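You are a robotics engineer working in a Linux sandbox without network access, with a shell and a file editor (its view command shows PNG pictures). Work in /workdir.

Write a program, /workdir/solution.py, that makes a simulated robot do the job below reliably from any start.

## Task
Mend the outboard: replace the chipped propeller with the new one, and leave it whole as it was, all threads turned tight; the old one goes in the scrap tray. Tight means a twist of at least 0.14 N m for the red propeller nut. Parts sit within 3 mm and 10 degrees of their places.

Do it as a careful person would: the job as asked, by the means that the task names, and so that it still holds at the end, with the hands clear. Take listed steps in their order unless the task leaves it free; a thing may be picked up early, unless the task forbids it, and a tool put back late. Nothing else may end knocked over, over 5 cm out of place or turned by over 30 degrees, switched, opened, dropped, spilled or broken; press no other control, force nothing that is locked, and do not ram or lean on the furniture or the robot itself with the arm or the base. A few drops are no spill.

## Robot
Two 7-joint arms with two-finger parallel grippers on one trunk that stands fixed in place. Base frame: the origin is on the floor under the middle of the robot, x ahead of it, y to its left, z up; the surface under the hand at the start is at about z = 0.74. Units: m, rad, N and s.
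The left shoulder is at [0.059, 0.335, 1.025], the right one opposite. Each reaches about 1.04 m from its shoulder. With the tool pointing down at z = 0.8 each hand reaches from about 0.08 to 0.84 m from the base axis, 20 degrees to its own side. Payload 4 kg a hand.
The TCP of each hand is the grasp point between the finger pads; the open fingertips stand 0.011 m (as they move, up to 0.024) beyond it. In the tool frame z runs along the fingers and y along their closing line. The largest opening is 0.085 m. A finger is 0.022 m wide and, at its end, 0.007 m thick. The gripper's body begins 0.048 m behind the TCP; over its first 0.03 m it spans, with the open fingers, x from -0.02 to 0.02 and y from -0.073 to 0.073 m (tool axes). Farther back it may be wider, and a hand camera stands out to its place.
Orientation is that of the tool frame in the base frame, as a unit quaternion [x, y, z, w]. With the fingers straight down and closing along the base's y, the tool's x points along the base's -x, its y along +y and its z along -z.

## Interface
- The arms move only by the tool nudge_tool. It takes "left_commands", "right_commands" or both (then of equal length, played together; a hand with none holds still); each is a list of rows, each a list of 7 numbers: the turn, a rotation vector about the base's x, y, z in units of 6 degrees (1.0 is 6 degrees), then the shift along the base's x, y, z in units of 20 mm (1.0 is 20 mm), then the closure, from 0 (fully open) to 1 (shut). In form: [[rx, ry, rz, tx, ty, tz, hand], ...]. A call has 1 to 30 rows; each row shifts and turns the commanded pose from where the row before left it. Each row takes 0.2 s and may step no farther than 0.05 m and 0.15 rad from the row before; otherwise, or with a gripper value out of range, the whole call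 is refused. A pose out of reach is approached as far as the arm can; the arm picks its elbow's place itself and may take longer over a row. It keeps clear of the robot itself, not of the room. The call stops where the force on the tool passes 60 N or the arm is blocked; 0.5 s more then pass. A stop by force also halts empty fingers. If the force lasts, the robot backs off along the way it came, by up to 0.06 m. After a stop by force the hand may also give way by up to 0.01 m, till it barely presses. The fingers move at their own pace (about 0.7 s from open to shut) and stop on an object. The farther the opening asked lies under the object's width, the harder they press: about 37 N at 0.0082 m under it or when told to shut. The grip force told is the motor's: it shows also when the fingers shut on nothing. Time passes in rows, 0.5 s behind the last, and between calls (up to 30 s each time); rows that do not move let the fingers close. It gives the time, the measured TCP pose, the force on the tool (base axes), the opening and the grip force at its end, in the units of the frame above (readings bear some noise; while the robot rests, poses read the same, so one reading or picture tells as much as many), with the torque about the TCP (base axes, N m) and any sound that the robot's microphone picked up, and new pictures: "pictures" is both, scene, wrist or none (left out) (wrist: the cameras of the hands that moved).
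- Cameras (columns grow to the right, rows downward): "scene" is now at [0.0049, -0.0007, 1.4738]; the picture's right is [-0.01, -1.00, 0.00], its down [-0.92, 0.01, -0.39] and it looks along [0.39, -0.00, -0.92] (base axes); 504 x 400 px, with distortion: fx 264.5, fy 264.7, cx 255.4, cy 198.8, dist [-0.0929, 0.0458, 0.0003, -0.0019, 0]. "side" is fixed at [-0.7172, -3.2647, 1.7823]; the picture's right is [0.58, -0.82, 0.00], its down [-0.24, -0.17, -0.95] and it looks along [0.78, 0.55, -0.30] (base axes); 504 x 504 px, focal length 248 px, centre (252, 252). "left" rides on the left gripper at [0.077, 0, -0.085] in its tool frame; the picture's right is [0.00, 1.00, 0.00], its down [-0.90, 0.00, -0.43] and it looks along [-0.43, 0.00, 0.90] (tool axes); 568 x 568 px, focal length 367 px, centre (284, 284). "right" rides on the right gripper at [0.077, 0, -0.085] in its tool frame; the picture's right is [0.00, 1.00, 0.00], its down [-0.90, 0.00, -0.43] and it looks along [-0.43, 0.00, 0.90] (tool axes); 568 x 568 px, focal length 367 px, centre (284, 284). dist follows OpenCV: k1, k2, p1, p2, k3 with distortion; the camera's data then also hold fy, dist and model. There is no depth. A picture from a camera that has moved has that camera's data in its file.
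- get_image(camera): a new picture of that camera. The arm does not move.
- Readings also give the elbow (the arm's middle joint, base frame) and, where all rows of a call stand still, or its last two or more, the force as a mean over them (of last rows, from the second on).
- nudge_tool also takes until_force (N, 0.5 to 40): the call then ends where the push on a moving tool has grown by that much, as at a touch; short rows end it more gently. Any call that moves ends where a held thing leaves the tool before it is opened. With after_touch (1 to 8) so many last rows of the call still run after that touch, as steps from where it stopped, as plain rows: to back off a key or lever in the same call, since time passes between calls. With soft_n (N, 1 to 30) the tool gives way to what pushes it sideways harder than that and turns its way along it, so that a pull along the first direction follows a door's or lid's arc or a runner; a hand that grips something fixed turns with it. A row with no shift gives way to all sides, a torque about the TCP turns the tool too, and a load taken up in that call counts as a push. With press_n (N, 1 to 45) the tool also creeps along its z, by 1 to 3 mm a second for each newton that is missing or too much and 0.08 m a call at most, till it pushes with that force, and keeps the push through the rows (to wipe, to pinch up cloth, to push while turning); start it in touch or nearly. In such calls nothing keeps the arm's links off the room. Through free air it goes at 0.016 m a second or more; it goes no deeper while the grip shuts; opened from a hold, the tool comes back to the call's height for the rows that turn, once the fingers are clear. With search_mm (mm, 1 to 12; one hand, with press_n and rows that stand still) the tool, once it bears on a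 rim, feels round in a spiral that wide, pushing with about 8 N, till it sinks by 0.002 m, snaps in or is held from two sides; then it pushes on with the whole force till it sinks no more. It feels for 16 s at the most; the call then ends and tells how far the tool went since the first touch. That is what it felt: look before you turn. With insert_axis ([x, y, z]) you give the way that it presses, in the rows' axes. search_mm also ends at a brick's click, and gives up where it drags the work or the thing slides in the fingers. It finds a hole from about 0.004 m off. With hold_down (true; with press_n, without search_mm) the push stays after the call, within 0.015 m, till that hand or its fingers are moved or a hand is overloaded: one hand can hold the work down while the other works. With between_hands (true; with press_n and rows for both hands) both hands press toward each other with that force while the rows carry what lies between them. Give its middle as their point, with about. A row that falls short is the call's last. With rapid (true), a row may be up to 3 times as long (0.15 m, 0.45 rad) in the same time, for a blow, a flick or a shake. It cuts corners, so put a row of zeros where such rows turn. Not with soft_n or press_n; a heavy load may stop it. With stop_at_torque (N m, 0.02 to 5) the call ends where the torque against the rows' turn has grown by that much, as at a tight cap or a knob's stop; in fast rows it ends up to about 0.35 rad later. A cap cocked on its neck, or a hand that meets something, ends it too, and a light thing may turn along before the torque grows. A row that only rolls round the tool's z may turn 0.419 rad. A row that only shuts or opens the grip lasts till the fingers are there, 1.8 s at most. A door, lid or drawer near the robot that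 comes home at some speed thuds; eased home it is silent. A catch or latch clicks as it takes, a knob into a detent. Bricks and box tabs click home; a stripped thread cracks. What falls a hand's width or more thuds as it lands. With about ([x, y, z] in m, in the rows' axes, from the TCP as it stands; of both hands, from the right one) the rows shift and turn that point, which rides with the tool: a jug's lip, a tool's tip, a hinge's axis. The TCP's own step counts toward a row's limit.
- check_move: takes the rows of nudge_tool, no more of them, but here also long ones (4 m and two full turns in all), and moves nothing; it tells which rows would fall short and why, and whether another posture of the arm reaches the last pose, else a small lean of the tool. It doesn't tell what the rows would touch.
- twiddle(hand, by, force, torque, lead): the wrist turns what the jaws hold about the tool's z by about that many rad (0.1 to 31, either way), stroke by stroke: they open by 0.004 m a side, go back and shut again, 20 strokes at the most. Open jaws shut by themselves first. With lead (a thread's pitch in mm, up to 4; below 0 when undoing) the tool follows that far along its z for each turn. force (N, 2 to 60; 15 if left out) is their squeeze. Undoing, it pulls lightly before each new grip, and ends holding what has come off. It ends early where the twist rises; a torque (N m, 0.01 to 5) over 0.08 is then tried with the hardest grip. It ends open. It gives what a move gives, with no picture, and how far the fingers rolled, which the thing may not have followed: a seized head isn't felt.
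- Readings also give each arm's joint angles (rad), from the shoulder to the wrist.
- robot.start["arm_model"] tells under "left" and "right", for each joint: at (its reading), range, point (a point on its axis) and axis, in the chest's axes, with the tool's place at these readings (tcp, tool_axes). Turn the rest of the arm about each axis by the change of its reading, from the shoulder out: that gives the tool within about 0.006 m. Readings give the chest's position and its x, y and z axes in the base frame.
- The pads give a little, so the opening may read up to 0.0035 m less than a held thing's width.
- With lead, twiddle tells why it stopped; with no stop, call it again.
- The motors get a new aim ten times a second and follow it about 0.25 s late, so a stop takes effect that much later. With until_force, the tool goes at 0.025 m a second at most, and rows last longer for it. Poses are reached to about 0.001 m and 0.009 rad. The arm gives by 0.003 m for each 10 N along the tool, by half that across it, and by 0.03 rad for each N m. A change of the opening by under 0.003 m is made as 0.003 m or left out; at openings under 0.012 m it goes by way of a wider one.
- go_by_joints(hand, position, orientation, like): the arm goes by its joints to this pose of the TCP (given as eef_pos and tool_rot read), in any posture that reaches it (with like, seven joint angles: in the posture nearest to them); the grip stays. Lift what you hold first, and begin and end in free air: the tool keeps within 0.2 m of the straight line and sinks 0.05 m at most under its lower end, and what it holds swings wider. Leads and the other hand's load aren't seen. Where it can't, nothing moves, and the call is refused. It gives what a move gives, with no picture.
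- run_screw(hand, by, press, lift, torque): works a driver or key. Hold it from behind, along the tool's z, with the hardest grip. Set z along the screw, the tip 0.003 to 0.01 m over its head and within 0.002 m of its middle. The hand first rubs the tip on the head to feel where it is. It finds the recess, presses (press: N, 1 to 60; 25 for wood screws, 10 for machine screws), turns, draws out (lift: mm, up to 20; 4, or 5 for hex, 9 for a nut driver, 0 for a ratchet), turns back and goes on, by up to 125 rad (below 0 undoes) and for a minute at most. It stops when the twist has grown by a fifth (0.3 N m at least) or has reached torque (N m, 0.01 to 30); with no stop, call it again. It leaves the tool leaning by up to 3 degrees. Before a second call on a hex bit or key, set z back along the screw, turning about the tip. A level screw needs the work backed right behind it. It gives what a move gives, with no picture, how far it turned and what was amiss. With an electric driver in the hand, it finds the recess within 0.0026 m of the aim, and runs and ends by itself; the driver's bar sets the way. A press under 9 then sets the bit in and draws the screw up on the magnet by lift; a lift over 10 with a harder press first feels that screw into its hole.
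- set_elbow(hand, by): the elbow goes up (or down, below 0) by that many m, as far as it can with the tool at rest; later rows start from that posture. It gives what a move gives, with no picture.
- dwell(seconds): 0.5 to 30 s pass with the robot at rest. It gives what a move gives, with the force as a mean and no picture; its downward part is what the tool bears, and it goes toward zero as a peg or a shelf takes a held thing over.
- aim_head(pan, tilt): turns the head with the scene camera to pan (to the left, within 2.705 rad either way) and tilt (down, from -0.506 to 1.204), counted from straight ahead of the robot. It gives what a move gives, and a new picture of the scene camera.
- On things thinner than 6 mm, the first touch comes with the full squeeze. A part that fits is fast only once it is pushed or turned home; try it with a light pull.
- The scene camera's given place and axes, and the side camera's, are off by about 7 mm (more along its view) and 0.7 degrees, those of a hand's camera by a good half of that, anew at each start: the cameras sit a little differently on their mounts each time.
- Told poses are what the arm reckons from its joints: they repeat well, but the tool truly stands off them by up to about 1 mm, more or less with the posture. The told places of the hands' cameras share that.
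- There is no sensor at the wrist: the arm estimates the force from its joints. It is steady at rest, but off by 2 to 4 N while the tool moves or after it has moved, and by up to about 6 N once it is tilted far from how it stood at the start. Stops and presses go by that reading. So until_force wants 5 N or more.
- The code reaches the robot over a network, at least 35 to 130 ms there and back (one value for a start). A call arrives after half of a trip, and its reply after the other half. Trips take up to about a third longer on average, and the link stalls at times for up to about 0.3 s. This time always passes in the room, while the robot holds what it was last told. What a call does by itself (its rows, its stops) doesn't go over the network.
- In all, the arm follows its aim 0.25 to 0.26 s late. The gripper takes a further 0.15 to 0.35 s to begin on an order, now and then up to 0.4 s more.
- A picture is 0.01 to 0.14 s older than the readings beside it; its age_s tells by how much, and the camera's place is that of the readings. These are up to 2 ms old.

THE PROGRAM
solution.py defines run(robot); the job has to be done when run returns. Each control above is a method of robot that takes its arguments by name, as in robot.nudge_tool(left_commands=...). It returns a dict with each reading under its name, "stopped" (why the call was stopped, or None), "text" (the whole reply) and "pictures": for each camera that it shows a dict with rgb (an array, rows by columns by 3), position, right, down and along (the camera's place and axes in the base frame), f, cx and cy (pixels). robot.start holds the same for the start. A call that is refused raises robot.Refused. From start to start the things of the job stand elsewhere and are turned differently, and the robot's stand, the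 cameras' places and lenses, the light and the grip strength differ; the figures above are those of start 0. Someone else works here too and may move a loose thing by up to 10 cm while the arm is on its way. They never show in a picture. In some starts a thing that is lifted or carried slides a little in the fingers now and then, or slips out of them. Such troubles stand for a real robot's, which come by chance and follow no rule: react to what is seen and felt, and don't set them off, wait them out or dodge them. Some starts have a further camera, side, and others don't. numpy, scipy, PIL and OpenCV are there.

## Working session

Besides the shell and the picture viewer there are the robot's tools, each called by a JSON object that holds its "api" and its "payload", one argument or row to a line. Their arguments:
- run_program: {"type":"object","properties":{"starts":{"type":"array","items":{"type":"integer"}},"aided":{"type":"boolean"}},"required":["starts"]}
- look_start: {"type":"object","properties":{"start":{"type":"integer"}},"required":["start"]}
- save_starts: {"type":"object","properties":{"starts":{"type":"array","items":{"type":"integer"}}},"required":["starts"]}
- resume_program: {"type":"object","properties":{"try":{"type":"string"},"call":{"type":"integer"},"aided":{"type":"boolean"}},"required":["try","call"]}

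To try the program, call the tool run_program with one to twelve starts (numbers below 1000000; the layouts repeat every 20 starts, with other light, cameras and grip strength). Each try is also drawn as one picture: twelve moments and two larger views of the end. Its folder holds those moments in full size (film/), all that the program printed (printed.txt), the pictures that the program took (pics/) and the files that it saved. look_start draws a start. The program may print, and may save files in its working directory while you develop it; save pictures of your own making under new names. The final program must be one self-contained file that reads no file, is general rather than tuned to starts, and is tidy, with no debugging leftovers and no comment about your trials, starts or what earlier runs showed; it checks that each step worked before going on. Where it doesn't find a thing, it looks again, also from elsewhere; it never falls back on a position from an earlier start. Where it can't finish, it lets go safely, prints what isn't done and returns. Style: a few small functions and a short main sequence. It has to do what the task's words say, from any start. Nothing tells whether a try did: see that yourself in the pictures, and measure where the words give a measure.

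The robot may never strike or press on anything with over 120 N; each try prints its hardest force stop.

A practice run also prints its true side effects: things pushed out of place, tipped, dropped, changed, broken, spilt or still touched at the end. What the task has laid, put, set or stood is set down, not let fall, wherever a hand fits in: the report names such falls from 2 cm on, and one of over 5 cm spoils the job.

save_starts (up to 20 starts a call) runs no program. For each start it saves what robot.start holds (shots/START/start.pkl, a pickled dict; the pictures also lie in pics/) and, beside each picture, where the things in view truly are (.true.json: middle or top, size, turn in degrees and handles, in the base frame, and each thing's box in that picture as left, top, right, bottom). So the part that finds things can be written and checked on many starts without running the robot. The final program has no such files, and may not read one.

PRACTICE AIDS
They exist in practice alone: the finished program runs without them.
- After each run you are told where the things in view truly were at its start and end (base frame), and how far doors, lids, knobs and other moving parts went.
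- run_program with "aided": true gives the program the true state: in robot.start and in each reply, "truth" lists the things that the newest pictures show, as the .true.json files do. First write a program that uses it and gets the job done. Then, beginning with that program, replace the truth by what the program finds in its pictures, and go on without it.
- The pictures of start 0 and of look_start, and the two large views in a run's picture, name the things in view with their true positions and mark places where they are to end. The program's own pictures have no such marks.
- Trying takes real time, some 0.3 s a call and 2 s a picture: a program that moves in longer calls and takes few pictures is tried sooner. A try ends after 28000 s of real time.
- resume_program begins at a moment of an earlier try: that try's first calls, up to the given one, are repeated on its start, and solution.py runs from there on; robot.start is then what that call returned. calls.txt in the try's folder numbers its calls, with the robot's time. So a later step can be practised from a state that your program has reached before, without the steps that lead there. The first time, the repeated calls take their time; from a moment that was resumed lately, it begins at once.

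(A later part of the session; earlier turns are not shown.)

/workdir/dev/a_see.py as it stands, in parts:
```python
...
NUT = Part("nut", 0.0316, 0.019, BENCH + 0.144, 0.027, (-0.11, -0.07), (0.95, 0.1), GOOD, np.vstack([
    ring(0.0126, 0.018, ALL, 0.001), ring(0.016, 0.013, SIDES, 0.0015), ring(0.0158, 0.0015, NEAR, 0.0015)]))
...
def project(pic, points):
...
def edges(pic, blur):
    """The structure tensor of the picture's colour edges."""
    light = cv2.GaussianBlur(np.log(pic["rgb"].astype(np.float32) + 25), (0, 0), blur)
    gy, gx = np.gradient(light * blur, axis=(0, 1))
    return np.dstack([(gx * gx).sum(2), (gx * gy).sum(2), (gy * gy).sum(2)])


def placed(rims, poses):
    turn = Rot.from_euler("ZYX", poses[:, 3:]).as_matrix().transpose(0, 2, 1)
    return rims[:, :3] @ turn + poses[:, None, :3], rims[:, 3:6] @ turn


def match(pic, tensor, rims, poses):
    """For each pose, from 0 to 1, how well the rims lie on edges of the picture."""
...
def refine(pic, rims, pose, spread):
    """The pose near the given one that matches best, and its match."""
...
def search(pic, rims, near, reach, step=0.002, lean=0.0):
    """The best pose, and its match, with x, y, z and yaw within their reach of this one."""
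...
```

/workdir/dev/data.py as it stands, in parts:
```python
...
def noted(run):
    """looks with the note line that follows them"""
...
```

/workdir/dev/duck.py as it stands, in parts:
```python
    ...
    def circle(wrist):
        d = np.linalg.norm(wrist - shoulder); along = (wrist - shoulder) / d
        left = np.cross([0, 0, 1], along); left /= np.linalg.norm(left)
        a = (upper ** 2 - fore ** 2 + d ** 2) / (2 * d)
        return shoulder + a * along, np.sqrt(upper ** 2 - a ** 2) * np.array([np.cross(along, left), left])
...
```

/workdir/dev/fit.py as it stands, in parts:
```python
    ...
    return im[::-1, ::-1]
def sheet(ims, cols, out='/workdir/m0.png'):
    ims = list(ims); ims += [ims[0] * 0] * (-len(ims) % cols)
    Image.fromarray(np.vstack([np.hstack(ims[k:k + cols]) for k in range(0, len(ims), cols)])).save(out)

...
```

{"api": "run_program", "payload": {
  "starts": [300,301,302,303,304,305,306,307,308,309,310,311],
  "aided": true
}}

```text
start 300: the program ran to its end; ended at 871 s after 251 calls; force stops 0; side effects: none; picture: runs/061_start300/film.png
truly, at the start (base frame, m): new propeller middle [0.459, 0.179, 0.757], turned 160.0 degrees; zinc anode middle [0.423, -0.055, 0.877], turned -90.0 degrees; red propeller nut middle [0.423, -0.055, 0.893], turned -90.0 degrees; chipped propeller middle [0.423, -0.055, 0.845], turned -90.0 degrees; scrap tray top [0.423, -0.317, 0.743], turned 90.0 degrees; scrap tray middle [0.423, -0.317, 0.755], turned -90.0 degrees
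truly, at the end (base frame, m): new propeller middle [0.423, -0.055, 0.845], turned -90.0 degrees; brass thrust washer middle [0.422, -0.055, 0.866], turned -90.0 degrees; zinc anode middle [0.423, -0.055, 0.877], turned -90.0 degrees; red propeller nut middle [0.423, -0.055, 0.893], turned -89.0 degrees; chipped propeller middle [0.421, -0.309, 0.761], turned -90.0 degrees; scrap tray top [0.423, -0.317, 0.743], turned 90.0 degrees; scrap tray middle [0.423, -0.317, 0.755], turned -90.0 degrees; remote receiver middle [0.563, -0.62, 0.752], turned 0.0 degrees; distributor cap middle [0.513, 0.57, 0.79], turned -90.0 degrees; decoy wing middle [0.316, -0.71, 0.759], turned 0.0 degrees; electric outboard leaflet middle [0.681, -0.001, 0.873], turned -87.0 degrees; battery hatch middle [0.563, -0.755, 0.752], turned -90.0 degrees
The new propeller: it has slipped from the fingers.
Done.

start 301: the program ran to its end; ended at 877 s after 249 calls; force stops 0; side effects: none; picture: runs/061_start301/film.png
truly, at the start (base frame, m): new propeller middle [0.37, 0.321, 0.757], turned -53.0 degrees; zinc anode middle [0.423, 0.095, 0.877], turned -90.0 degrees; red propeller nut middle [0.423, 0.095, 0.893], turned -90.0 degrees; chipped propeller middle [0.423, 0.095, 0.845], turned -90.0 degrees; scrap tray top [0.423, -0.167, 0.743], turned 90.0 degrees; scrap tray middle [0.423, -0.167, 0.755], turned -90.0 degrees
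truly, at the end (base frame, m): new propeller middle [0.423, 0.095, 0.845], turned -92.0 degrees; brass thrust washer middle [0.423, 0.095, 0.866], turned -92.0 degrees; zinc anode middle [0.423, 0.096, 0.877], turned -96.0 degrees; red propeller nut middle [0.423, 0.095, 0.893], turned -90.0 degrees; chipped propeller middle [0.42, -0.159, 0.761], turned -91.0 degrees; scrap tray top [0.423, -0.167, 0.743], turned 90.0 degrees; scrap tray middle [0.423, -0.167, 0.755], turned -90.0 degrees; remote receiver middle [0.563, -0.47, 0.752], turned 0.0 degrees; distributor cap middle [0.513, 0.72, 0.79], turned -90.0 degrees; decoy wing middle [0.316, -0.56, 0.759], turned 0.0 degrees; battery hatch middle [0.563, -0.605, 0.752], turned -90.0 degrees
The anode: it has slipped from the fingers.
Done.

start 302: the program ran to its end; ended at 1065 s after 260 calls; force stops 0; side effects: none; picture: runs/061_start302/film.png
truly, at the start (base frame, m): new propeller middle [0.437, 0.255, 0.757], turned 147.0 degrees; brass thrust washer middle [0.473, 0.045, 0.866], turned -90.0 degrees; zinc anode middle [0.473, 0.045, 0.877], turned -90.0 degrees; red propeller nut middle [0.473, 0.045, 0.893], turned -90.0 degrees; chipped propeller middle [0.473, 0.045, 0.845], turned -90.0 degrees; scrap tray top [0.473, -0.217, 0.743], turned 90.0 degrees; scrap tray middle [0.473, -0.217, 0.755], turned -90.0 degrees; electric outboard leaflet middle [0.693, 0.145, 0.873], turned -94.0 degrees
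truly, at the end (base frame, m): new propeller middle [0.473, 0.045, 0.845], turned 91.0 degrees; brass thrust washer middle [0.473, 0.045, 0.866], turned -90.0 degrees; zinc anode middle [0.473, 0.046, 0.877], turned -90.0 degrees; red propeller nut middle [0.473, 0.045, 0.893], turned -89.0 degrees; chipped propeller middle [0.469, -0.209, 0.761], turned -91.0 degrees; scrap tray top [0.473, -0.217, 0.743], turned 90.0 degrees; scrap tray middle [0.473, -0.217, 0.755], turned -90.0 degrees; distributor cap middle [0.563, 0.67, 0.79], turned -90.0 degrees; remote receiver middle [0.613, -0.52, 0.752], turned 0.0 degrees; decoy wing middle [0.366, -0.61, 0.759], turned 0.0 degrees; electric outboard leaflet middle [0.693, 0.145, 0.873], turned -94.0 degrees
The nut: it does not get tight on its seat.
Done.

start 303: the program ran to its end; ended at 840 s after 232 calls; force stops 0; side effects: none; picture: runs/061_start303/film.png
truly, at the start (base frame, m): new propeller middle [0.564, 0.236, 0.757], turned -41.0 degrees; zinc anode middle [0.623, -0.005, 0.877], turned -90.0 degrees; red propeller nut middle [0.623, -0.005, 0.893], turned -90.0 degrees; chipped propeller middle [0.623, -0.005, 0.845], turned -90.0 degrees; scrap tray top [0.623, -0.267, 0.743], turned 90.0 degrees; scrap tray middle [0.623, -0.267, 0.755], turned -90.0 degrees
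truly, at the end (base frame, m): new propeller middle [0.623, -0.005, 0.845], turned -93.0 degrees; brass thrust washer middle [0.623, -0.005, 0.866], turned -95.0 degrees; zinc anode middle [0.623, -0.005, 0.877], turned -144.0 degrees; red propeller nut middle [0.623, -0.005, 0.893], turned -90.0 degrees; chipped propeller middle [0.622, -0.258, 0.761], turned -92.0 degrees; scrap tray top [0.623, -0.267, 0.743], turned 90.0 degrees; scrap tray middle [0.623, -0.267, 0.755], turned -90.0 degrees; decoy wing middle [0.516, -0.66, 0.759], turned 0.0 degrees
Done.

start 304: the program ran to its end; ended at 899 s after 256 calls; force stops 0; side effects: none; picture: runs/061_start304/film.png
truly, at the start (base frame, m): new propeller middle [0.57, 0.338, 0.757], turned 121.0 degrees; brass thrust washer middle [0.473, 0.095, 0.866], turned -90.0 degrees; zinc anode middle [0.473, 0.095, 0.877], turned -90.0 degrees; red propeller nut middle [0.473, 0.095, 0.893], turned -90.0 degrees; chipped propeller middle [0.473, 0.095, 0.845], turned -90.0 degrees; scrap tray top [0.473, -0.167, 0.743], turned 90.0 degrees; scrap tray middle [0.473, -0.167, 0.755], turned -90.0 degrees; electric outboard leaflet middle [0.735, -0.018, 0.873], turned -99.0 degrees
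truly, at the end (base frame, m): new propeller middle [0.473, 0.095, 0.845], turned 90.0 degrees; brass thrust washer middle [0.473, 0.096, 0.866], turned -1.0 degrees; zinc anode middle [0.473, 0.096, 0.877], turned -91.0 degrees; red propeller nut middle [0.473, 0.095, 0.893], turned -90.0 degrees; chipped propeller middle [0.471, -0.16, 0.761], turned -91.0 degrees; scrap tray top [0.473, -0.167, 0.743], turned 90.0 degrees; scrap tray middle [0.473, -0.167, 0.755], turned -90.0 degrees; distributor cap middle [0.563, 0.72, 0.79], turned -90.0 degrees; remote receiver middle [0.613, -0.47, 0.752], turned 0.0 degrees; decoy wing middle [0.366, -0.56, 0.759], turned 0.0 degrees; electric outboard leaflet middle [0.735, -0.018, 0.873], turned -99.0 degrees
The anode: it has slipped from the fingers.
The washer: it is no longer there.
Done.

start 305: the program ran to its end; ended at 833 s after 232 calls; force stops 0; side effects: none; picture: runs/061_start305/film.png
truly, at the start (base frame, m): new propeller middle [0.459, 0.261, 0.757], turned -121.0 degrees; zinc anode middle [0.423, -0.005, 0.877], turned -90.0 degrees; red propeller nut middle [0.423, -0.005, 0.893], turned -90.0 degrees; chipped propeller middle [0.423, -0.005, 0.845], turned -90.0 degrees; scrap tray top [0.423, -0.267, 0.743], turned 90.0 degrees; scrap tray middle [0.423, -0.267, 0.755], turned -90.0 degrees; electric outboard leaflet middle [0.707, -0.093, 0.873], turned -87.0 degrees
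truly, at the end (base frame, m): new propeller middle [0.423, -0.005, 0.845], turned -89.0 degrees; brass thrust washer middle [0.422, -0.005, 0.866], turned -90.0 degrees; zinc anode middle [0.422, -0.005, 0.877], turned -90.0 degrees; red propeller nut middle [0.423, -0.005, 0.893], turned -91.0 degrees; chipped propeller middle [0.424, -0.261, 0.761], turned -91.0 degrees; scrap tray top [0.423, -0.267, 0.743], turned 90.0 degrees; scrap tray middle [0.423, -0.267, 0.755], turned -90.0 degrees; remote receiver middle [0.563, -0.57, 0.752], turned 0.0 degrees; distributor cap middle [0.513, 0.62, 0.79], turned -90.0 degrees; decoy wing middle [0.316, -0.66, 0.759], turned 0.0 degrees; electric outboard leaflet middle [0.707, -0.093, 0.873], turned -87.0 degrees; battery hatch middle [0.563, -0.705, 0.752], turned -90.0 degrees
Done.

start 306: the program ran to its end; ended at 847 s after 233 calls; force stops 0; side effects: none; picture: runs/061_start306/film.png
truly, at the start (base frame, m): new propeller middle [0.549, 0.299, 0.757], turned -121.0 degrees; zinc anode middle [0.423, -0.005, 0.877], turned -90.0 degrees; red propeller nut middle [0.423, -0.005, 0.893], turned -90.0 degrees; chipped propeller middle [0.423, -0.005, 0.845], turned -90.0 degrees; scrap tray top [0.423, -0.267, 0.743], turned 90.0 degrees; electric outboard leaflet middle [0.612, -0.083, 0.873], turned -90.0 degrees; scrap tray middle [0.423, -0.267, 0.755], turned -90.0 degrees
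truly, at the end (base frame, m): new propeller middle [0.423, -0.006, 0.845], turned -89.0 degrees; brass thrust washer middle [0.422, -0.005, 0.866], turned -90.0 degrees; zinc anode middle [0.423, -0.005, 0.877], turned -89.0 degrees; red propeller nut middle [0.423, -0.005, 0.893], turned -89.0 degrees; chipped propeller middle [0.428, -0.26, 0.761], turned -90.0 degrees; scrap tray top [0.423, -0.267, 0.743], turned 90.0 degrees; scrap tray middle [0.423, -0.267, 0.755], turned -90.0 degrees; remote receiver middle [0.563, -0.57, 0.752], turned 0.0 degrees; distributor cap middle [0.513, 0.62, 0.79], turned -90.0 degrees; electric outboard leaflet middle [0.612, -0.083, 0.873], turned -90.0 degrees; decoy wing middle [0.316, -0.66, 0.759], turned 0.0 degrees; battery hatch middle [0.563, -0.705, 0.752], turned -90.0 degrees
Done.

start 307: the program ran to its end; ended at 892 s after 250 calls; force stops 0; side effects: none; picture: runs/061_start307/film.png
truly, at the start (base frame, m): new propeller middle [0.346, 0.253, 0.757], turned -49.0 degrees; zinc anode middle [0.423, -0.005, 0.877], turned -90.0 degrees; red propeller nut middle [0.423, -0.005, 0.893], turned -90.0 degrees; chipped propeller middle [0.423, -0.005, 0.845], turned -90.0 degrees; scrap tray top [0.423, -0.267, 0.743], turned 90.0 degrees; scrap tray middle [0.423, -0.267, 0.755], turned -90.0 degrees; electric outboard leaflet middle [0.659, -0.049, 0.873], turned -88.0 degrees
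truly, at the end (base frame, m): new propeller middle [0.423, -0.005, 0.845], turned -90.0 degrees; brass thrust washer middle [0.422, -0.005, 0.866], turned -90.0 degrees; zinc anode middle [0.423, -0.005, 0.877], turned -90.0 degrees; red propeller nut middle [0.423, -0.005, 0.893], turned 66.0 degrees; chipped propeller middle [0.426, -0.261, 0.761], turned -92.0 degrees; scrap tray top [0.423, -0.267, 0.743], turned 90.0 degrees; scrap tray middle [0.423, -0.267, 0.755], turned -90.0 degrees; remote receiver middle [0.563, -0.57, 0.752], turned 0.0 degrees; distributor cap middle [0.513, 0.62, 0.79], turned -90.0 degrees; decoy wing middle [0.316, -0.66, 0.759], turned 0.0 degrees; electric outboard leaflet middle [0.659, -0.049, 0.873], turned -88.0 degrees; battery hatch middle [0.563, -0.705, 0.752], turned -90.0 degrees
The nut: it does not come off the shaft.
Done.

start 308: the program ran to its end; ended at 848 s after 227 calls; force stops 0; side effects: none; picture: runs/061_start308/film.png
truly, at the start (base frame, m): new propeller middle [0.471, 0.16, 0.757], turned -113.0 degrees; brass thrust washer middle [0.523, -0.055, 0.866], turned -90.0 degrees; zinc anode middle [0.523, -0.055, 0.877], turned -90.0 degrees; red propeller nut middle [0.523, -0.055, 0.893], turned -90.0 degrees; chipped propeller middle [0.523, -0.055, 0.845], turned -90.0 degrees; scrap tray top [0.523, -0.317, 0.743], turned 90.0 degrees; scrap tray middle [0.523, -0.317, 0.755], turned -90.0 degrees
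truly, at the end (base frame, m): new propeller middle [0.523, -0.055, 0.845], turned -90.0 degrees; brass thrust washer middle [0.523, -0.055, 0.866], turned -90.0 degrees; zinc anode middle [0.522, -0.054, 0.877], turned -90.0 degrees; red propeller nut middle [0.523, -0.055, 0.893], turned -91.0 degrees; chipped propeller middle [0.524, -0.308, 0.761], turned -90.0 degrees; scrap tray top [0.523, -0.317, 0.743], turned 90.0 degrees; scrap tray middle [0.523, -0.317, 0.755], turned -90.0 degrees; decoy wing middle [0.416, -0.71, 0.759], turned 0.0 degrees; distributor cap middle [0.613, 0.57, 0.79], turned -90.0 degrees; remote receiver middle [0.663, -0.62, 0.752], turned 0.0 degrees
Done.

start 309: the program ran to its end; ended at 843 s after 229 calls; force stops 0; side effects: none; picture: runs/061_start309/film.png
truly, at the start (base frame, m): new propeller middle [0.45, 0.252, 0.757], turned 34.0 degrees; zinc anode middle [0.473, 0.045, 0.877], turned -90.0 degrees; red propeller nut middle [0.473, 0.045, 0.893], turned -90.0 degrees; chipped propeller middle [0.473, 0.045, 0.845], turned -90.0 degrees; scrap tray top [0.473, -0.217, 0.743], turned 90.0 degrees; electric outboard leaflet middle [0.717, 0.132, 0.873], turned -102.0 degrees; scrap tray middle [0.473, -0.217, 0.755], turned -90.0 degrees
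truly, at the end (base frame, m): new propeller middle [0.473, 0.044, 0.845], turned 90.0 degrees; brass thrust washer middle [0.473, 0.045, 0.866], turned -90.0 degrees; zinc anode middle [0.473, 0.045, 0.877], turned -90.0 degrees; red propeller nut middle [0.473, 0.045, 0.893], turned -88.0 degrees; chipped propeller middle [0.469, -0.211, 0.761], turned -89.0 degrees; scrap tray top [0.473, -0.217, 0.743], turned 90.0 degrees; scrap tray middle [0.473, -0.217, 0.755], turned -90.0 degrees; distributor cap middle [0.563, 0.67, 0.79], turned -90.0 degrees; remote receiver middle [0.613, -0.52, 0.752], turned 0.0 degrees; decoy wing middle [0.366, -0.61, 0.759], turned 0.0 degrees; electric outboard leaflet middle [0.717, 0.132, 0.873], turned -102.0 degrees
Done.

start 310: the program ran to its end; ended at 828 s after 229 calls; force stops 0; side effects: none; picture: runs/061_start310/film.png
truly, at the start (base frame, m): new propeller middle [0.562, 0.213, 0.757], turned 18.0 degrees; brass thrust washer middle [0.473, -0.105, 0.866], turned -90.0 degrees; zinc anode middle [0.473, -0.105, 0.877], turned -90.0 degrees; red propeller nut middle [0.473, -0.105, 0.893], turned -90.0 degrees; chipped propeller middle [0.473, -0.105, 0.845], turned -90.0 degrees; scrap tray top [0.473, -0.367, 0.743], turned 90.0 degrees; scrap tray middle [0.473, -0.367, 0.755], turned -90.0 degrees; electric outboard leaflet middle [0.726, -0.161, 0.873], turned -90.0 degrees
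truly, at the end (base frame, m): new propeller middle [0.473, -0.106, 0.845], turned 90.0 degrees; brass thrust washer middle [0.472, -0.105, 0.866], turned -90.0 degrees; zinc anode middle [0.472, -0.105, 0.877], turned -90.0 degrees; red propeller nut middle [0.473, -0.105, 0.893], turned -89.0 degrees; chipped propeller middle [0.47, -0.358, 0.761], turned -89.0 degrees; scrap tray top [0.473, -0.367, 0.743], turned 90.0 degrees; scrap tray middle [0.473, -0.367, 0.755], turned -90.0 degrees; distributor cap middle [0.563, 0.52, 0.79], turned -90.0 degrees; remote receiver middle [0.613, -0.67, 0.752], turned 0.0 degrees; decoy wing middle [0.366, -0.76, 0.759], turned 0.0 degrees
Done.

start 311: the program ran to its end; ended at 832 s after 226 calls; force stops 0; side effects: none; picture: runs/061_start311/film.png
truly, at the start (base frame, m): new propeller middle [0.413, 0.218, 0.757], turned -100.0 degrees; zinc anode middle [0.473, 0.045, 0.877], turned -90.0 degrees; red propeller nut middle [0.473, 0.045, 0.893], turned -90.0 degrees; chipped propeller middle [0.473, 0.045, 0.845], turned -90.0 degrees; scrap tray top [0.473, -0.217, 0.743], turned 90.0 degrees; scrap tray middle [0.473, -0.217, 0.755], turned -90.0 degrees
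truly, at the end (base frame, m): new propeller middle [0.473, 0.045, 0.845], turned -90.0 degrees; brass thrust washer middle [0.472, 0.045, 0.866], turned -92.0 degrees; zinc anode middle [0.472, 0.045, 0.877], turned -94.0 degrees; red propeller nut middle [0.473, 0.045, 0.893], turned -88.0 degrees; chipped propeller middle [0.47, -0.207, 0.761], turned -91.0 degrees; scrap tray top [0.473, -0.217, 0.743], turned 90.0 degrees; scrap tray middle [0.473, -0.217, 0.755], turned -90.0 degrees; distributor cap middle [0.563, 0.67, 0.79], turned -90.0 degrees; remote receiver middle [0.613, -0.52, 0.752], turned 0.0 degrees; decoy wing middle [0.366, -0.61, 0.759], turned 0.0 degrees
Done.
```

```bash
cd /workdir; grep -n -B14 -A14 "does not get tight" runs/061_start302/log.txt | cut -c1-300 | sed 's/TRUTH.*"red/ "red/' 
```

```text
270-   in_hand nut 0.58 tcp [-0.4 -1.  28.3] z 0.9076 yaw 1.0 tilt 1.2 col True (0.1, -1.44) err ([0.4, -0.2, -0.9], 'yaw', -90.0, 'tilt', 1)
271-#215 t635 nudge_t r  [0.4722, 0.0459, 0.9255] [ 0.1  0.1 -0.2] F [-0.3, 2.0, -0.1] w 0.0316 39.9 E 1.2861  
272-#216 t636 nudge_t r  [0.4723, 0.0458, 0.9271] [ 0.1 -0.1  0.3] F [-0.4, 1.9, -0.8] w 0.0316 39.3 E 1.2879  
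273-#217 t636 nudge_t r  [0.4723, 0.0458, 0.9269] [ 0.1 -0.1  0.3] F [-0.5, 1.9, -0.8] w 0.0316 39.9 E 1.2871  
274-#218 t638 nudge_t r {'until_force': 8} [0.4732, 0.0455, 0.9201] [ 0.1 -0.1 -0. ] F [-0.9, 2.3, 0.1] w 0.0316 40.2 E 1.2849 STOP stopped in row 7 (right hand): the force on the tool changed by as much as was asked; the commanded pose now l 
275-   underside 0.8918
276-#219 t650 twiddle r {'by': 5.235987755982989, 'force': 30, 'lead': 1.5, 'torque': 0.25} [0.4727, 0.0462, 0.9187] [59.8  0.1  0.1] F [-0.8, 1.2, -0.5] w 0.0473 0.1 E 1.3412  ['fingers rolled: 5.236', 'strokes: 2']
277-#220 t651 nudge_t r  [0.4724, 0.0453, 0.9152] [59.8  0.1  0.1] F [0.0, 0.5, -1.1] w 0.0473 0.0 E 1.3399  
278-#221 look r [0.4341, -0.0219, 1.0001] TRUTH [["newpro", [0.473, 0.045, 0.845], 91.0, 0], ["thruwas", [0.473, 0.045, 0.866], -90.0, 0], ["zincano", [0.473, 0.046, 0.877], -90.0, 0], ["propnut", [0.473, 0.045, 0.901], -31.0, 0], ["chippro", [0.469, -0.209, 0.761], -91.0, 0], ["scratra", [0.473, -0
279-   tighten nut 0.64 tcp [ 0.2 -0.8 23.9] z 0.8913 yaw -61.0 tilt 0.0 col True (0.01, -1.05) err ([-0.0, -0.3, -0.2], 'yaw', -31.0, 'tilt', 0)
280-#222 t715 twiddle r {'by': 25, 'force': 30, 'lead': 1.5, 'torque': 0.25} [0.4719, 0.0443, 0.913] [29.3  0.7  0.1] F [0.2, 2.5, -0.9] w 0.0473 0.1 E 1.3301  ['fingers rolled: 13.09', 'strokes: 5']
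281-#223 t716 nudge_t r  [0.4733, 0.0449, 0.9151] [29.3 -0.1 -0. ] F [0.0, 1.5, -1.6] w 0.0473 0.0 E 1.3301  
282-#224 look r [0.4065, 0.0061, 1.0] TRUTH [["newpro", [0.473, 0.045, 0.845], 91.0, 0], ["thruwas", [0.473, 0.045, 0.866], -90.0, 0], ["zincano", [0.473, 0.046, 0.877], -90.0, 0], ["propnut", [0.473, 0.045, 0.898], -61.0, 0], ["chippro", [0.469, -0.209, 0.761], -91.0, 0], ["scratra", [0.473, -0.217
283-   tighten nut 0.32 tcp [-2.8 -0.2 62.4] z 0.8527 yaw 63.0 tilt 0.0 col True (0.12, -1.09) err ([2.9, 1.1, -35.8], 'yaw', -61.0, 'tilt', 0)
284:The nut: it does not get tight on its seat.
285-#225 t718 nudge_t r  [0.4733, 0.0449, 0.915] [29.3 -0.1 -0. ] F [0.0, 1.4, -1.5] w 0.0672 0.2 E 1.3301  
286-#226 t719 nudge_t r  [0.4724, 0.045, 0.9403] [29.4 -0.1 -0. ] F [0.0, 1.6, -0.8] w 0.0672 0.1 E 1.3319  
287-#227 t725 nudge_t r  [0.4729, 0.0452, 0.9402] [-141.1   -0.1    0.1] F [-0.2, 1.1, -0.4] w 0.0853 0.0 E 1.3531  
288-#228 t731 nudge_t r  [0.4728, 0.0448, 0.9401] [ 0.1 -0.1 -0. ] F [-0.8, 0.7, 0.2] w 0.0853 0.1 E 1.331  
289-#229 look r [0.3962, 0.0437, 1.0249] TRUTH [["newpro", [0.473, 0.045, 0.845], 91.0, 0], ["thruwas", [0.473, 0.045, 0.866], -90.0, 0], ["zincano", [0.473, 0.046, 0.877], -90.0, 0], ["propnut", [0.473, 0.045, 0.898], -61.0, 0], ["chippro", [0.469, -0.209, 0.761], -91.0, 0], ["scratra", [0.473, -0.
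290-   on_shaft nut 0.57 tcp [ 0.3 -0.2 51.1] z 0.889 yaw -91.0 tilt 0.0 col True (0.12, -1.09) err ([-0.4, -0.4, 0.5], 'yaw', -61.0, 'tilt', 0)
291-#230 t733 nudge_t r  [0.4728, 0.0443, 0.951] [ 0.1 -0.1 -0. ] F [-1.4, 1.4, -1.9] w 0.05 0.1 E 1.3339  
292-#231 t735 nudge_t r  [0.4729, 0.0454, 0.9509] [29.1  0.  -0.1] F [1.0, 0.9, -2.3] w 0.05 0.1 E 1.3231  
293-#232 t736 nudge_t r {'until_force': 10} [0.4729, 0.0455, 0.9509] [29.1  0.  -0.1] F [1.0, 0.9, -2.3] w 0.05 0.0 E 1.3231  
294-#233 look r [0.4059, 0.0073, 1.0358] TRUTH [["newpro", [0.473, 0.045, 0.845], 91.0, 0], ["thruwas", [0.473, 0.045, 0.866], -90.0, 0], ["zincano", [0.473, 0.046, 0.877], -90.0, 0], ["propnut", [0.473, 0.045, 0.898], -61.0, 0], ["chippro", [0.469, -0.209, 0.761], -91.0, 0], ["scratra", [0.473, -0.
295-   grasp nut 0.51 tcp [ 0.3 -0.7 62.8] z 0.8881 yaw -90.0 tilt 0.0 col True (0.07, -1.15) err ([0.0, -0.4, -0.4], 'yaw', -61.0, 'tilt', 0)
296-#234 t738 nudge_t r  [0.4725, 0.0445, 0.9464] [29.1  0.  -0.1] F [0.9, 1.5, -0.9] w 0.05 0.0 E 1.3231  
297-#235 t742 nudge_t r {'until_force': 6} [0.4725, 0.0446, 0.9159] [29.1  0.  -0.1] F [1.0, 1.0, -0.7] w 0.05 0.0 E 1.3141  
298-#236 t743 nudge_t r  [0.472, 0.0453, 0.9161] [29.1  0.   0. ] F [-0.5, 3.7, -0.2] w 0.0316 39.7 E 1.3141  
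```

```bash
cd /workdir && grep -n -B9 -A22 "does not come off" runs/061_start307/log.txt | cut -c1-280; echo; tail -12 runs/061_start307/log.txt | cut -c1-280
```

```text
82-#56 t93 nudge_t r  [0.4221, -0.0053, 0.9408] [1.3 0.  0. ] F [-0.6, 1.2, 0.1] w 0.0492 0.0 E 1.347  
83-#57 t97 nudge_t r {'until_force': 6} [0.4219, -0.005, 0.9105] [ 1.3  0.  -0.1] F [-0.7, 1.1, -0.9] w 0.0492 0.0 E 1.338  
84-#58 t98 nudge_t r  [0.4217, -0.005, 0.9108] [ 1.3  0.3 -0.1] F [0.3, 0.8, 0.3] w 0.0316 41.2 E 1.3371  
85-#59 t171 twiddle r {'by': -25, 'force': 30, 'lead': -1.5, 'torque': 0.6} [0.4224, -0.0049, 0.9143] [70.6 -0.  -0.7] F [1.1, 0.6, -0.7] w 0.0472 0.0 E 1.3151  ['fingers rolled: -13.788', 'strokes: 5']
86-#60 t172 nudge_t r  [0.4215, -0.0052, 0.9153] [70.6  0.1 -0.2] F [0.3, 0.8, -0.2] w 0.0472 0.1 E 1.3099  
87-#61 t244 twiddle r {'by': -25, 'force': 30, 'lead': -1.5, 'torque': 0.6} [0.4227, -0.0048, 0.9188] [70.2 -0.1 -0.6] F [0.4, 0.3, -1.3] w 0.0472 0.0 E 1.3139  ['fingers rolled: -12.566', 'strokes: 5']
88-#62 t245 nudge_t r  [0.4218, -0.0055, 0.9155] [70.2  0.1 -0.1] F [-0.9, 0.6, -1.6] w 0.0472 0.0 E 1.3121  
89-#63 t315 twiddle r {'by': -25, 'force': 30, 'lead': -1.5, 'torque': 0.6} [0.4225, -0.0056, 0.9258] [69.7 -0.2 -0.4] F [-0.6, 0.4, -2.0] w 0.0316 40.5 E 1.319 STOP it has come off its thread and is still held ['fingers rolled: -12.566', 'strokes: 5']
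90-#64 t316 nudge_t r {'until_force': 12} [0.4226, -0.0046, 0.9215] [69.9 -0.2 -0.7] F [-3.3, 1.5, -0.8] w 0.0316 41.1 E 1.318 STOP stopped in row 3 (right hand): the force on the tool changed by as much as was asked; the commanded pose now l 
91:The nut: it does not come off the shaft.
92-#65 t317 nudge_t r  [0.4229, -0.006, 0.9368] [69.8  0.1  0.3] F [-0.6, -0.7, 0.6] w 0.0316 40.9 E 1.3151  
93-#66 t321 nudge_t r  [0.311, -0.0749, 0.9353] [-0.  -0.1  0.2] F [-0.8, 0.5, -0.9] w 0.0316 40.9 E 1.41  
94-#67 t322 nudge_t r  [0.3106, -0.075, 0.8114] [ 0.1 -0.   0.2] F [-0.2, -0.4, -1.1] w 0.0316 40.7 E 1.365  
95-#68 t328 nudge_t r {'until_force': 6} [0.3117, -0.0752, 0.7689] [0.  0.  0.2] F [-1.2, -0.7, 0.9] w 0.0316 40.8 E 1.343 STOP stopped in row 23 (right hand): the force on the tool changed by as much as was asked; the commanded pose now  
96-#69 t329 nudge_t r  [0.3117, -0.0753, 0.7689] [0.  0.  0.2] F [-1.3, -0.9, 0.7] w 0.052 0.2 E 1.3439  
97-#70 t330 nudge_t r  [0.3116, -0.0749, 0.769] [ 0.  -0.1 -0.1] F [-1.3, 0.2, -1.2] w 0.0721 0.1 E 1.3428  
98-#71 t333 nudge_t r  [0.3114, -0.0754, 0.9502] [ 0.  -0.1 -0.1] F [-0.5, -0.4, -0.1] w 0.0721 0.0 E 1.413  
99-#72 t334 nudge_t r  [0.3114, -0.0744, 0.9501] [ 0.  -0.1 -0.1] F [-0.6, -0.3, -0.6] w 0.0853 0.1 E 1.4122  
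100-#73 look r [0.234, -0.0748, 1.0349] TRUTH [["newpro", [0.346, 0.253, 0.757], -49.0, 0], ["thruwas", [0.423, -0.005, 0.866], -90.0, 0], ["zincano", [0.423, -0.005, 0.877], -90.0, 0], ["propnut", [0.312, -0.075, 0.749], -89.0, 0], ["chippro", [0.423, -0.005, 0.845], -90.0, 0], 
101-   locate nut 0.59 tcp [  0.8  -0.5 210.1] z 0.74 yaw 2.0 tilt 0.0 col True (0.08, -0.85) err ([-0.9, -0.3, 0.5], 'yaw', -89.0, 'tilt', 0)
102-#74 t337 nudge_t r  [0.3112, -0.0757, 0.9493] [1.9 0.2 0.3] F [-0.8, 0.4, -1.6] w 0.05 0.0 E 1.4121  
103-#75 t344 nudge_t r {'until_force': 10} [0.3115, -0.0754, 0.8027] [1.8 0.2 0.3] F [-1.0, -0.4, -0.6] w 0.05 0.0 E 1.3588  
104-#76 look r [0.2346, -0.0791, 0.8878] TRUTH [["newpro", [0.346, 0.253, 0.757], -49.0, 0], ["zincano", [0.423, -0.005, 0.877], -90.0, 0], ["propnut", [0.312, -0.075, 0.749], -89.0, 0], ["chippro", [0.423, -0.005, 0.845], -90.0, 0], ["scratra", [0.423, -0.267, 0.755], -90.0, 0]]
105-   grasp nut 0.51 tcp [ 0.2 -0.8 62.5] z 0.7402 yaw -59.0 tilt 0.0 col True (0.04, -1.15) err ([-1.0, -0.8, 0.7], 'yaw', -89.0, 'tilt', 0)
106-#77 t346 nudge_t r  [0.311, -0.0762, 0.7969] [ 1.9  0.2 -0.2] F [-1.4, 0.1, -0.8] w 0.05 0.1 E 1.3559  
107-#78 t349 nudge_t r {'until_force': 6} [0.3111, -0.0761, 0.7667] [ 1.8  0.2 -0.2] F [-1.2, -0.5, -0.2] w 0.05 0.0 E 1.341  
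108-#79 t350 nudge_t r  [0.3109, -0.0762, 0.7667] [ 1.8  0.3 -0.2] F [-1.3, -0.7, 0.2] w 0.0316 40.4 E 1.341  
109-#80 t353 nudge_t r  [0.3107, -0.0757, 0.9358] [ 1.8 -0.1 -0. ] F [-0.5, 0.2, -1.8] w 0.0316 40.4 E 1.409  
110-#81 t354 nudge_t r  [0.3118, -0.0759, 0.9357] [ 0.  -0.1  0. ] F [-1.6, 0.8, -1.3] w 0.0316 40.7 E 1.4091  
111-#82 t356 nudge_t r  [0.3118, -0.076, 0.8112] [ 0.1 -0.1 -0. ] F [0.5, 0.6, -0.8] w 0.0316 41.0 E 1.364  
112-#83 t362 nudge_t r {'until_force': 6} [0.3122, -0.0758, 0.7666] [ 0.  -0.1  0. ] F [-0.6, -0.4, 0.8] w 0.0316 41.2 E 1.3409 STOP stopped in row 26 (right hand): the force on the tool changed by as much as was asked; the commanded pose now  
113-#84 t363 nudge_t r  [0.3122, -0.0758, 0.7666] [ 0.  -0.1  0. ] F [-0.7, -0.3, 0.6] w 0.052 0.0 E 1.3409  

#242 t813 twiddle r {'by': 25, 'force': 30, 'lead': 1.5, 'torque': 0.25} [0.4224, -0.0054, 0.9124] [19.3  0.   0.5] F [-0.4, -0.2, 0.0] w 0.0472 0.1 E 1.356  ['fingers rolled: 12.566', 'strokes: 5']
#243 t814 nudge_t r  [0.4214, -0.0054, 0.9156] [19.3 -0.1 -0.2] F [0.2, -0.7, -1.4] w 0.0472 0.0 E 1.356  
#244 look r [0.3482, -0.0313, 1.0] TRUTH [["newpro", [0.423, -0.005, 0.845], -90.0, 0], ["thruwas", [0.422, -0.005, 0.866], -90.0, 0], ["zincano", [0.423, -0.005, 0.877], -90.0, 0], ["propnut", [0.423, -0.005, 0.896], -70.0, 0], ["chippro", [0.426, -0.261, 0.761], -92.0, 0], ["sc
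   tighten nut 0.6 tcp [-1.1 -0.5 30.1] z 0.8855 yaw 76.0 tilt 0.0 col True (0.03, -1.35) err ([-0.3, -0.6, -1.0], 'yaw', -70.0, 'tilt', 0)
#245 t883 twiddle r {'by': 25, 'force': 30, 'lead': 1.5, 'torque': 0.25} [0.4224, -0.0048, 0.9134] [-148.1    0.1    0.5] F [-0.1, 0.0, -0.4] w 0.0464 0.1 E 1.3852 STOP the twist at the wrist rose to the torque asked for ['fingers rolled: 10.105', 'strokes: 6']
#246 t884 nudge_t r  [0.4214, -0.0056, 0.9146] [-148.1   -0.3    0. ] F [-0.2, 0.7, 0.3] w 0.0464 0.1 E 1.3851  
#247 look r [0.4863, 0.0344, 0.9995] TRUTH [["newpro", [0.423, -0.005, 0.845], -90.0, 0], ["thruwas", [0.422, -0.005, 0.866], -90.0, 0], ["zincano", [0.423, -0.005, 0.877], -90.0, 0], ["propnut", [0.423, -0.005, 0.893], 66.0, 0], ["chippro", [0.426, -0.261, 0.761], -92.0, 0], ["s
   tighten nut 0.61 tcp [ 0.6  0.2 30.6] z 0.884 yaw 35.0 tilt 0.0 col True (0.08, -1.07) err ([-1.1, -0.5, 0.5], 'yaw', 66.0, 'tilt', 0)
Done.
#248 t887 nudge_t r  [0.4212, -0.006, 0.9901] [-148.1   -0.     0.1] F [-0.1, -0.4, -0.5] w 0.0464 0.1 E 1.401  
#249 t891 nudge_t r  [0.4199, -0.3553, 0.9902] [-28.7   0.4   0.2] F [-0.3, -0.8, -0.7] w 0.0853 0.1 E 1.4358  
#250 t892 nudge_t l  [0.4199, 0.3453, 0.9904] [28.5 -0.1 -0.1] F [-1.5, 0.4, -0.7] w 0.0853 0.0 E 1.2462  
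```

```bash
cd /workdir && grep -n "" runs/061_start307/log.txt | sed -n '288,312p' | cut -c1-250 | sed 's/TRUTH.*\["propnut/ ["propnut/' ; ls runs/061_start302/pics | tail -14; cat dev/data.py; grep -n "DEV" dev/*.py | cut -c1-200
```

```text
288:#227 t658 nudge_t r  [0.3127, -0.0759, 0.7971] [-0.8 -0.1  0. ] F [-1.6, 0.7, -0.8] w 0.0492 0.1 E 1.3439  
289:#228 t662 nudge_t r {'until_force': 6} [0.3121, -0.0758, 0.767] [-0.8 -0.1  0. ] F [0.1, 0.5, -0.2] w 0.0492 0.0 E 1.3289  
290:#229 t664 nudge_t r  [0.313, -0.0762, 0.767] [-0.3 -0.2  0. ] F [-0.7, 0.5, -0.5] w 0.0316 41.2 E 1.3289  
291:#230 t667 nudge_t r  [0.3125, -0.0755, 0.9356] [-0.3  0.2  0.1] F [0.1, -0.5, -0.7] w 0.0316 40.8 E 1.3958  
292:#231 t669 nudge_t r  [0.4219, -0.0059, 0.9357] [-0.3 -0.  -0.1] F [-0.1, -0.3, -2.5] w 0.0316 40.5 E 1.338  
293:#232 look r [0.3448, -0.0059, 1.0209]  ["propnut", [0.422, -0.006, 0.918], -91.0, 0], ["chippro", [0
294:   in_hand nut 0.59 tcp [-0.6 -0.7 28.1] z 0.9076 yaw 58.0 tilt 0.6 col True (0.03, -1.38) err ([0.4, -0.6, -0.9], 'yaw', -91.0, 'tilt', 0)
295:#233 t670 nudge_t r  [0.421, -0.0057, 0.9264] [-0.3  0.1 -0.1] F [-0.4, -0.5, -1.7] w 0.0316 40.7 E 1.3349  
296:#234 t672 nudge_t r  [0.4215, -0.0045, 0.9264] [-0.3  0.1 -0.1] F [-0.9, 0.1, -2.0] w 0.0316 40.5 E 1.3352  
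297:#235 t673 nudge_t r {'until_force': 8} [0.4225, -0.0049, 0.9207] [-0.5 -0.  -0.2] F [-0.7, 0.4, -3.5] w 0.0316 40.4 E 1.333 STOP stopped in row 4 (right hand): the force on the tool changed by as much as was asked; the commanded pose now l 
298:   underside 0.8926
299:#236 t684 twiddle r {'by': 5.235987755982989, 'force': 30, 'lead': 1.5, 'torque': 0.25} [0.4227, -0.0053, 0.9205] [59.7 -0.3 -0. ] F [0.3, -0.9, -0.1] w 0.0472 0.1 E 1.3812  ['fingers rolled: 5.236', 'strokes: 2']
300:#237 t685 nudge_t r  [0.4218, -0.0047, 0.915] [59.7  0.2 -0.1] F [-0.1, -0.3, -1.0] w 0.0472 0.0 E 1.379  
301:#238 look r [0.3824, -0.0712, 1.0003]  ["propnut", [0.423, -0.005, 0.902], -30.0, 0], ["chippro", [0
302:   tighten nut 0.65 tcp [ 0.  -0.5 23.1] z 0.8919 yaw 62.0 tilt 0.0 col True (0.04, -1.21) err ([-0.8, -0.1, -0.6], 'yaw', -30.0, 'tilt', 0)
303:#239 t749 twiddle r {'by': 25, 'force': 30, 'lead': 1.5, 'torque': 0.25} [0.4227, -0.005, 0.9133] [19.6 -0.2  0.3] F [-1.4, 0.3, 0.2] w 0.0472 0.0 E 1.357  ['fingers rolled: 13.265', 'strokes: 5']
304:#240 t750 nudge_t r  [0.4216, -0.0055, 0.9145] [19.7  0.1 -0.1] F [-0.1, -0.4, -0.5] w 0.0472 0.0 E 1.356  
305:#241 look r [0.3486, -0.0317, 0.9994]  ["propnut", [0.423, -0.005, 0.899], -69.0, 0], ["chippro", [0
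306:   tighten nut 0.66 tcp [-0.8 -0.2 25.9] z 0.8886 yaw -41.0 tilt 0.0 col True (0.03, -1.37) err ([-0.6, -0.4, -0.9], 'yaw', -69.0, 'tilt', 0)
307:#242 t813 twiddle r {'by': 25, 'force': 30, 'lead': 1.5, 'torque': 0.25} [0.4224, -0.0054, 0.9124] [19.3  0.   0.5] F [-0.4, -0.2, 0.0] w 0.0472 0.1 E 1.356  ['fingers rolled: 12.566', 'strokes: 5']
308:#243 t814 nudge_t r  [0.4214, -0.0054, 0.9156] [19.3 -0.1 -0.2] F [0.2, -0.7, -1.4] w 0.0472 0.0 E 1.356  
309:#244 look r [0.3482, -0.0313, 1.0]  ["propnut", [0.423, -0.005, 0.896], -70.0, 0], ["chippro", [0.42
310:   tighten nut 0.6 tcp [-1.1 -0.5 30.1] z 0.8855 yaw 76.0 tilt 0.0 col True (0.03, -1.35) err ([-0.3, -0.6, -1.0], 'yaw', -70.0, 'tilt', 0)
311:#245 t883 twiddle r {'by': 25, 'force': 30, 'lead': 1.5, 'torque': 0.25} [0.4224, -0.0048, 0.9134] [-148.1    0.1    0.5] F [-0.1, 0.0, -0.4] w 0.0464 0.1 E 1.3852 STOP the twist at the wrist rose to the torque asked for ['fingers rolled: 10.105'
312:#246 t884 nudge_t r  [0.4214, -0.0056, 0.9146] [-148.1   -0.3    0. ] F [-0.2, 0.7, 0.3] w 0.0464 0.1 E 1.3851  
258_right.json
258_right.png
262_right.json
262_right.png
273_right.json
273_right.png
279_right.json
279_right.png
283_right.json
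283_right.png
287_right.json
287_right.png
291_right.json
291_right.png
import sys; sys.path.insert(0,'/workdir/dev')
import json,glob,re,numpy as np
from geo import load
def looks(run):
    run=sorted(glob.glob(f'/workdir/runs/{run}*'))[0]
    files=sorted((f for f in glob.glob(run+'/pics/*.png') if re.search(r'_(left|right)\.png',f) and '/000_' not in f),key=lambda f:int(f.split('/')[-1].split('_')[0]))
    L=[l for l in open(run+'/log.txt') if ' look ' in l]
    out=[]
    for f,l in zip(files,L):
        T={t[0]:(np.array(t[1]),t[2],t[3]) for t in json.loads(l.split('TRUTH')[1])}
        p=load(f); p['T']=T; p['n']=int(l.split()[0][1:]); p['hand']=f.split('_')[-1][:-4]; p['file']=f
        out.append(p)
    return out
def fixes(run):
    run=sorted(glob.glob(f'/workdir/runs/{run}*'))[0]
    C=[np.array(re.findall(r'\[([^\]]*)\]',l)[0].split(),float)/1000 for l in open(run+'/log.txt') if l.startswith('   cal')]
    S=[np.array(re.findall(r'\[([^\]]*)\]',l)[1].split(),float) for l in open(run+'/log.txt') if l.startswith('   cal')]
    return {'left':C[1],'right':C[2]},{'left':S[1],'right':S[2]}
def noted(run):
    """looks with the note line that follows them"""
    from a_see import corrected
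    F,S=fixes(run); L={p['n']:p for p in looks(run)}
    lines=open(sorted(glob.glob(f'/workdir/runs/{run}*'))[0]+'/log.txt').read().split('\n'); out=[]
    for l,m in zip(lines,lines[1:]):
        if ' look ' in l and m.startswith('   '):
            p=L[int(l.split()[0][1:])]; p=corrected(p,F[p['hand']]); p['what']=m.split()[0]; p['part']=re.match(r'\s+\S+ ([a-z ]+) ',m).group(1); p['shaft']=S[p['hand']]; p['note']=m; out.append(p)
    return out
dev/a_see.py:131:    print('   cal', (best.x[:6] * 1000).round(1), best.x[6:].round(4), best.fun[6:].round(1))  #DEV
dev/a_see.py:205:    pic['dbg'] = round(float(off), 2), round(float(np.quantile(shade, 0.25)), 2)  #DEV
dev/a_see.py:280:    print('   nut', nut, 'cord', (cord - nut).round(3))  #DEV
dev/b_move.py:45:        self.reply = reply  #DEV
dev/b_move.py:179:        print('   want', like.round(2), 'got', left.read("joint angles").round(2), 'cost', crowding(start, cord, np.linspace(here, left.read("joint angles")[:4], 5))[1].round(), 'tog
dev/c_job.py:5:def note(hand, what, part, pic, pose, score):  #DEV
dev/c_job.py:6:    T = [t for t in hand.reply.get('truth', []) if 'centre' in t and t['name'].endswith(part.name)]  #DEV
dev/c_job.py:7:    up = Rot.from_euler("ZYX", pose[3:]).apply(UP)  #DEV
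dev/c_job.py:8:    err = T and (((pose[:3] + up * part.height / 2 - T[0]['centre']) * 1000).round(1).tolist(), 'yaw', T[0]['yaw'], 'tilt', T[0]['tilt'])  #DEV
dev/c_job.py:9:    what = what or _sys._getframe(2).f_code.co_name  #DEV
dev/c_job.py:10:    print('  ', what, part.name, round(score, 2), 'tcp', (hand.rot.inv().apply(pose[:3] - hand.pos) * 1000).round(1), 'z', round(pose[2], 4), 'yaw', np.degrees(pose[3]).round(), 'tilt'
dev/c_job.py:11:  #DEV
dev/c_job.py:12:  #DEV
dev/c_job.py:21:        note(hand, 'sight', NUT, pic, pose, score)  #DEV
dev/c_job.py:35:    note(hand, '', part, pic, pose, score)  #DEV
dev/c_job.py:92:            print('   patch', guess.round(3), pose)  #DEV
dev/c_job.py:103:    note(hand, 'in_hand', part, pic, pose, score)  #DEV
dev/c_job.py:115:        print('   tray', round(score, 2), pose.round(3))  #DEV
dev/c_job.py:284:    print('   underside', round(hand.pos[2] - hand.hold, 4))  #DEV
dev/c_job.py:289:        print('   searched', round(hand.pos[2] - hand.hold, 4))  #DEV
dev/c_job.py:294:        print('   pushed', round(hand.pos[2] - hand.hold, 4))  #DEV
dev/c_job.py:334:            if 'nowhere' in str(trouble): break  #DEV
```

```bash
cd /workdir/dev && cat > t302.py <<'EOF'
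import sys; sys.path.insert(0,'/workdir/dev')
from data import *
from a_see import *
import a_see
P=[p for p in noted('061_start302') if p['n']==224][0]
print(P['file'], P['shaft'], P['T']['propnut'])
near=np.r_[P['shaft'], NUT.seat,0,0,0]
print(search(P,NUT.rims,near,(0.002,0.002,0.012,0)))
true=np.r_[0.473,0.045,0.8885,np.radians(-61-30),0,0]
for yaw in range(0,60,10):
    t=true.copy(); t[3]=np.radians(yaw)
    print(yaw, match(P,edges(P,2.0),NUT.rims,t[None]), match(P,edges(P,0.9),NUT.rims,t[None]))
print(refine(P,NUT.rims,true,[0.002,0.002,0.002,0.03,0,0]))
im=P['rgb'].copy()
pose=search(P,NUT.rims,near,(0.002,0.002,0.012,0))[0]
for q,c in ((true,(0,255,0)),(pose,(0,255,255))):
    for u,v in project(P,placed(NUT.rims,q[None])[0][0]): cv2.circle(im,(int(u),int(v)),1,c,-1)
cv2.imwrite('/workdir/m0.png',np.hstack([P['rgb'],im])[150:500,:,::-1])
EOF
python3 t302.py
```

```text
/workdir/runs/061_start302/pics/253_right.png [0.4726 0.0446] (array([0.473, 0.045, 0.898]), -61.0, 0)
(array([0.4742721 , 0.04624471, 0.85603772, 0.96284661, 0.        ,
       0.        ]), np.float64(0.31977544700190863))
0 [0.19999772] [0.13391626]
10 [0.26369575] [0.15445069]
20 [0.47307816] [0.2901164]
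30 [0.61176191] [0.4579007]
40 [0.4820245] [0.33161336]
50 [0.2172106] [0.13342196]
(array([ 0.47346768,  0.0445138 ,  0.88795833, -1.57766203,  0.        ,
        0.        ]), np.float64(0.6761861668707951))
```

View /workdir/m0.png

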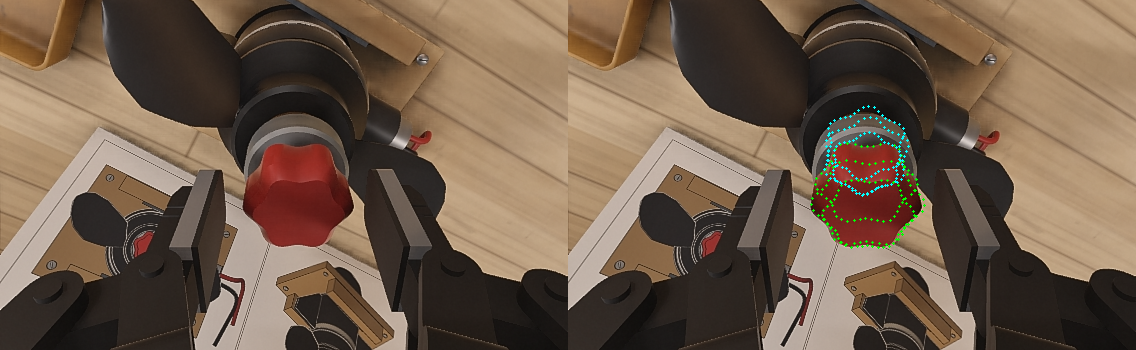

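```bash
cd /workdir/dev && cat dev_util.py; ls; cat geo.py | head -40; for f in a_see b_move c_job; do cp $f.py $f.v4; done
```

```text
def hands(robot, cals):
    out = []; known = SimpleNamespace(head=np.zeros(6), pin=None)
    for name, (fix, shaft) in zip(("left", "right"), cals):
        h = Hand(robot, name, known); h.fix = np.array(fix) / 1000; h.shaft = np.array(shaft); out.append(h)
        h.opening = 0 if h.read("gripper_force") > 5 else float(h.read("grip_width"))
    return out
a_see.py
a_see.v1
a_see.v2
a_see.v3
b_move.py
b_move.v1
b_move.v2
b_move.v3
ba.pkl
ba.py
base.py
blade.py
build.sh
bx.sh
c_job.py
c_job.v1
c_job.v2
c_job.v3
cal2.py
cord.py
ctx.py
data.py
dev_util.py
duck.py
e1.py
e2.py
e3.py
e4.py
e5.py
e6.py
final.sh
final_1.py
fit.py
geo.py
headcal.py
mont.py
old
ortho.py
rope.py
shots.py
show.py
statics.py
t1.py
t10.py
t11.py
t12.py
t13.py
t14.py
t15.out
t15.py
t16.py
t17.py
t18.py
t19.py
t2.py
t20.py
t3.py
t302.py
t4.py
t5.py
t6.py
t7.py
t8.py
t9.py
tail.py
tune2.py
tune3.py
tune4.py
tune5.py
tune_nut.py
x1.py
x10.py
x11.py
x2.py
x3.py
x4.py
x5.py
x6.py
x7.py
x8.py
x9.py
z_log.py
import numpy as np, cv2, json, pickle
from PIL import Image
from scipy.spatial.transform import Rotation as Rot
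from scipy.ndimage import map_coordinates, gaussian_filter1d
def load(path):
    c = json.load(open(path[:-4] + '.json'))
    c = {k: (np.array(v, float) if isinstance(v, list) else v) for k, v in c.items()}
    c['rgb'] = np.array(Image.open(path).convert('RGB'))
    return c
def start(i): return pickle.load(open(f'/workdir/shots/{i % 20}/start.pkl', 'rb'))
def things(i):
    import glob
    T = {}
    for f in glob.glob(f'/workdir/shots/{i % 20}/pics/*.true.json'):
        for t in json.load(open(f))['things']:
            if 'centre' in t: T[t['name']] = t
    return T
def project(c, P):
    d = np.asarray(P) - c['position']
    z = np.maximum(d @ c['along'], 1e-3)
    x, y = d @ c['right'] / z, d @ c['down'] / z
    if 'dist' in c:
        k1, k2, p1, p2, k3 = c['dist']; r = x * x + y * y; g = 1 + k1 * r + k2 * r * r + k3 * r ** 3
        x, y = x * g + 2 * p1 * x * y + p2 * (r + 2 * x * x), y * g + p1 * (r + 2 * y * y) + 2 * p2 * x * y
    return np.stack([c['f'] * x + c['cx'], c.get('fy', c['f']) * y + c['cy']], -1)
def sample(img, uv):
    uv = np.asarray(uv, np.float32)
    return cv2.remap(img, uv[..., 0], uv[..., 1], cv2.INTER_LINEAR)
```

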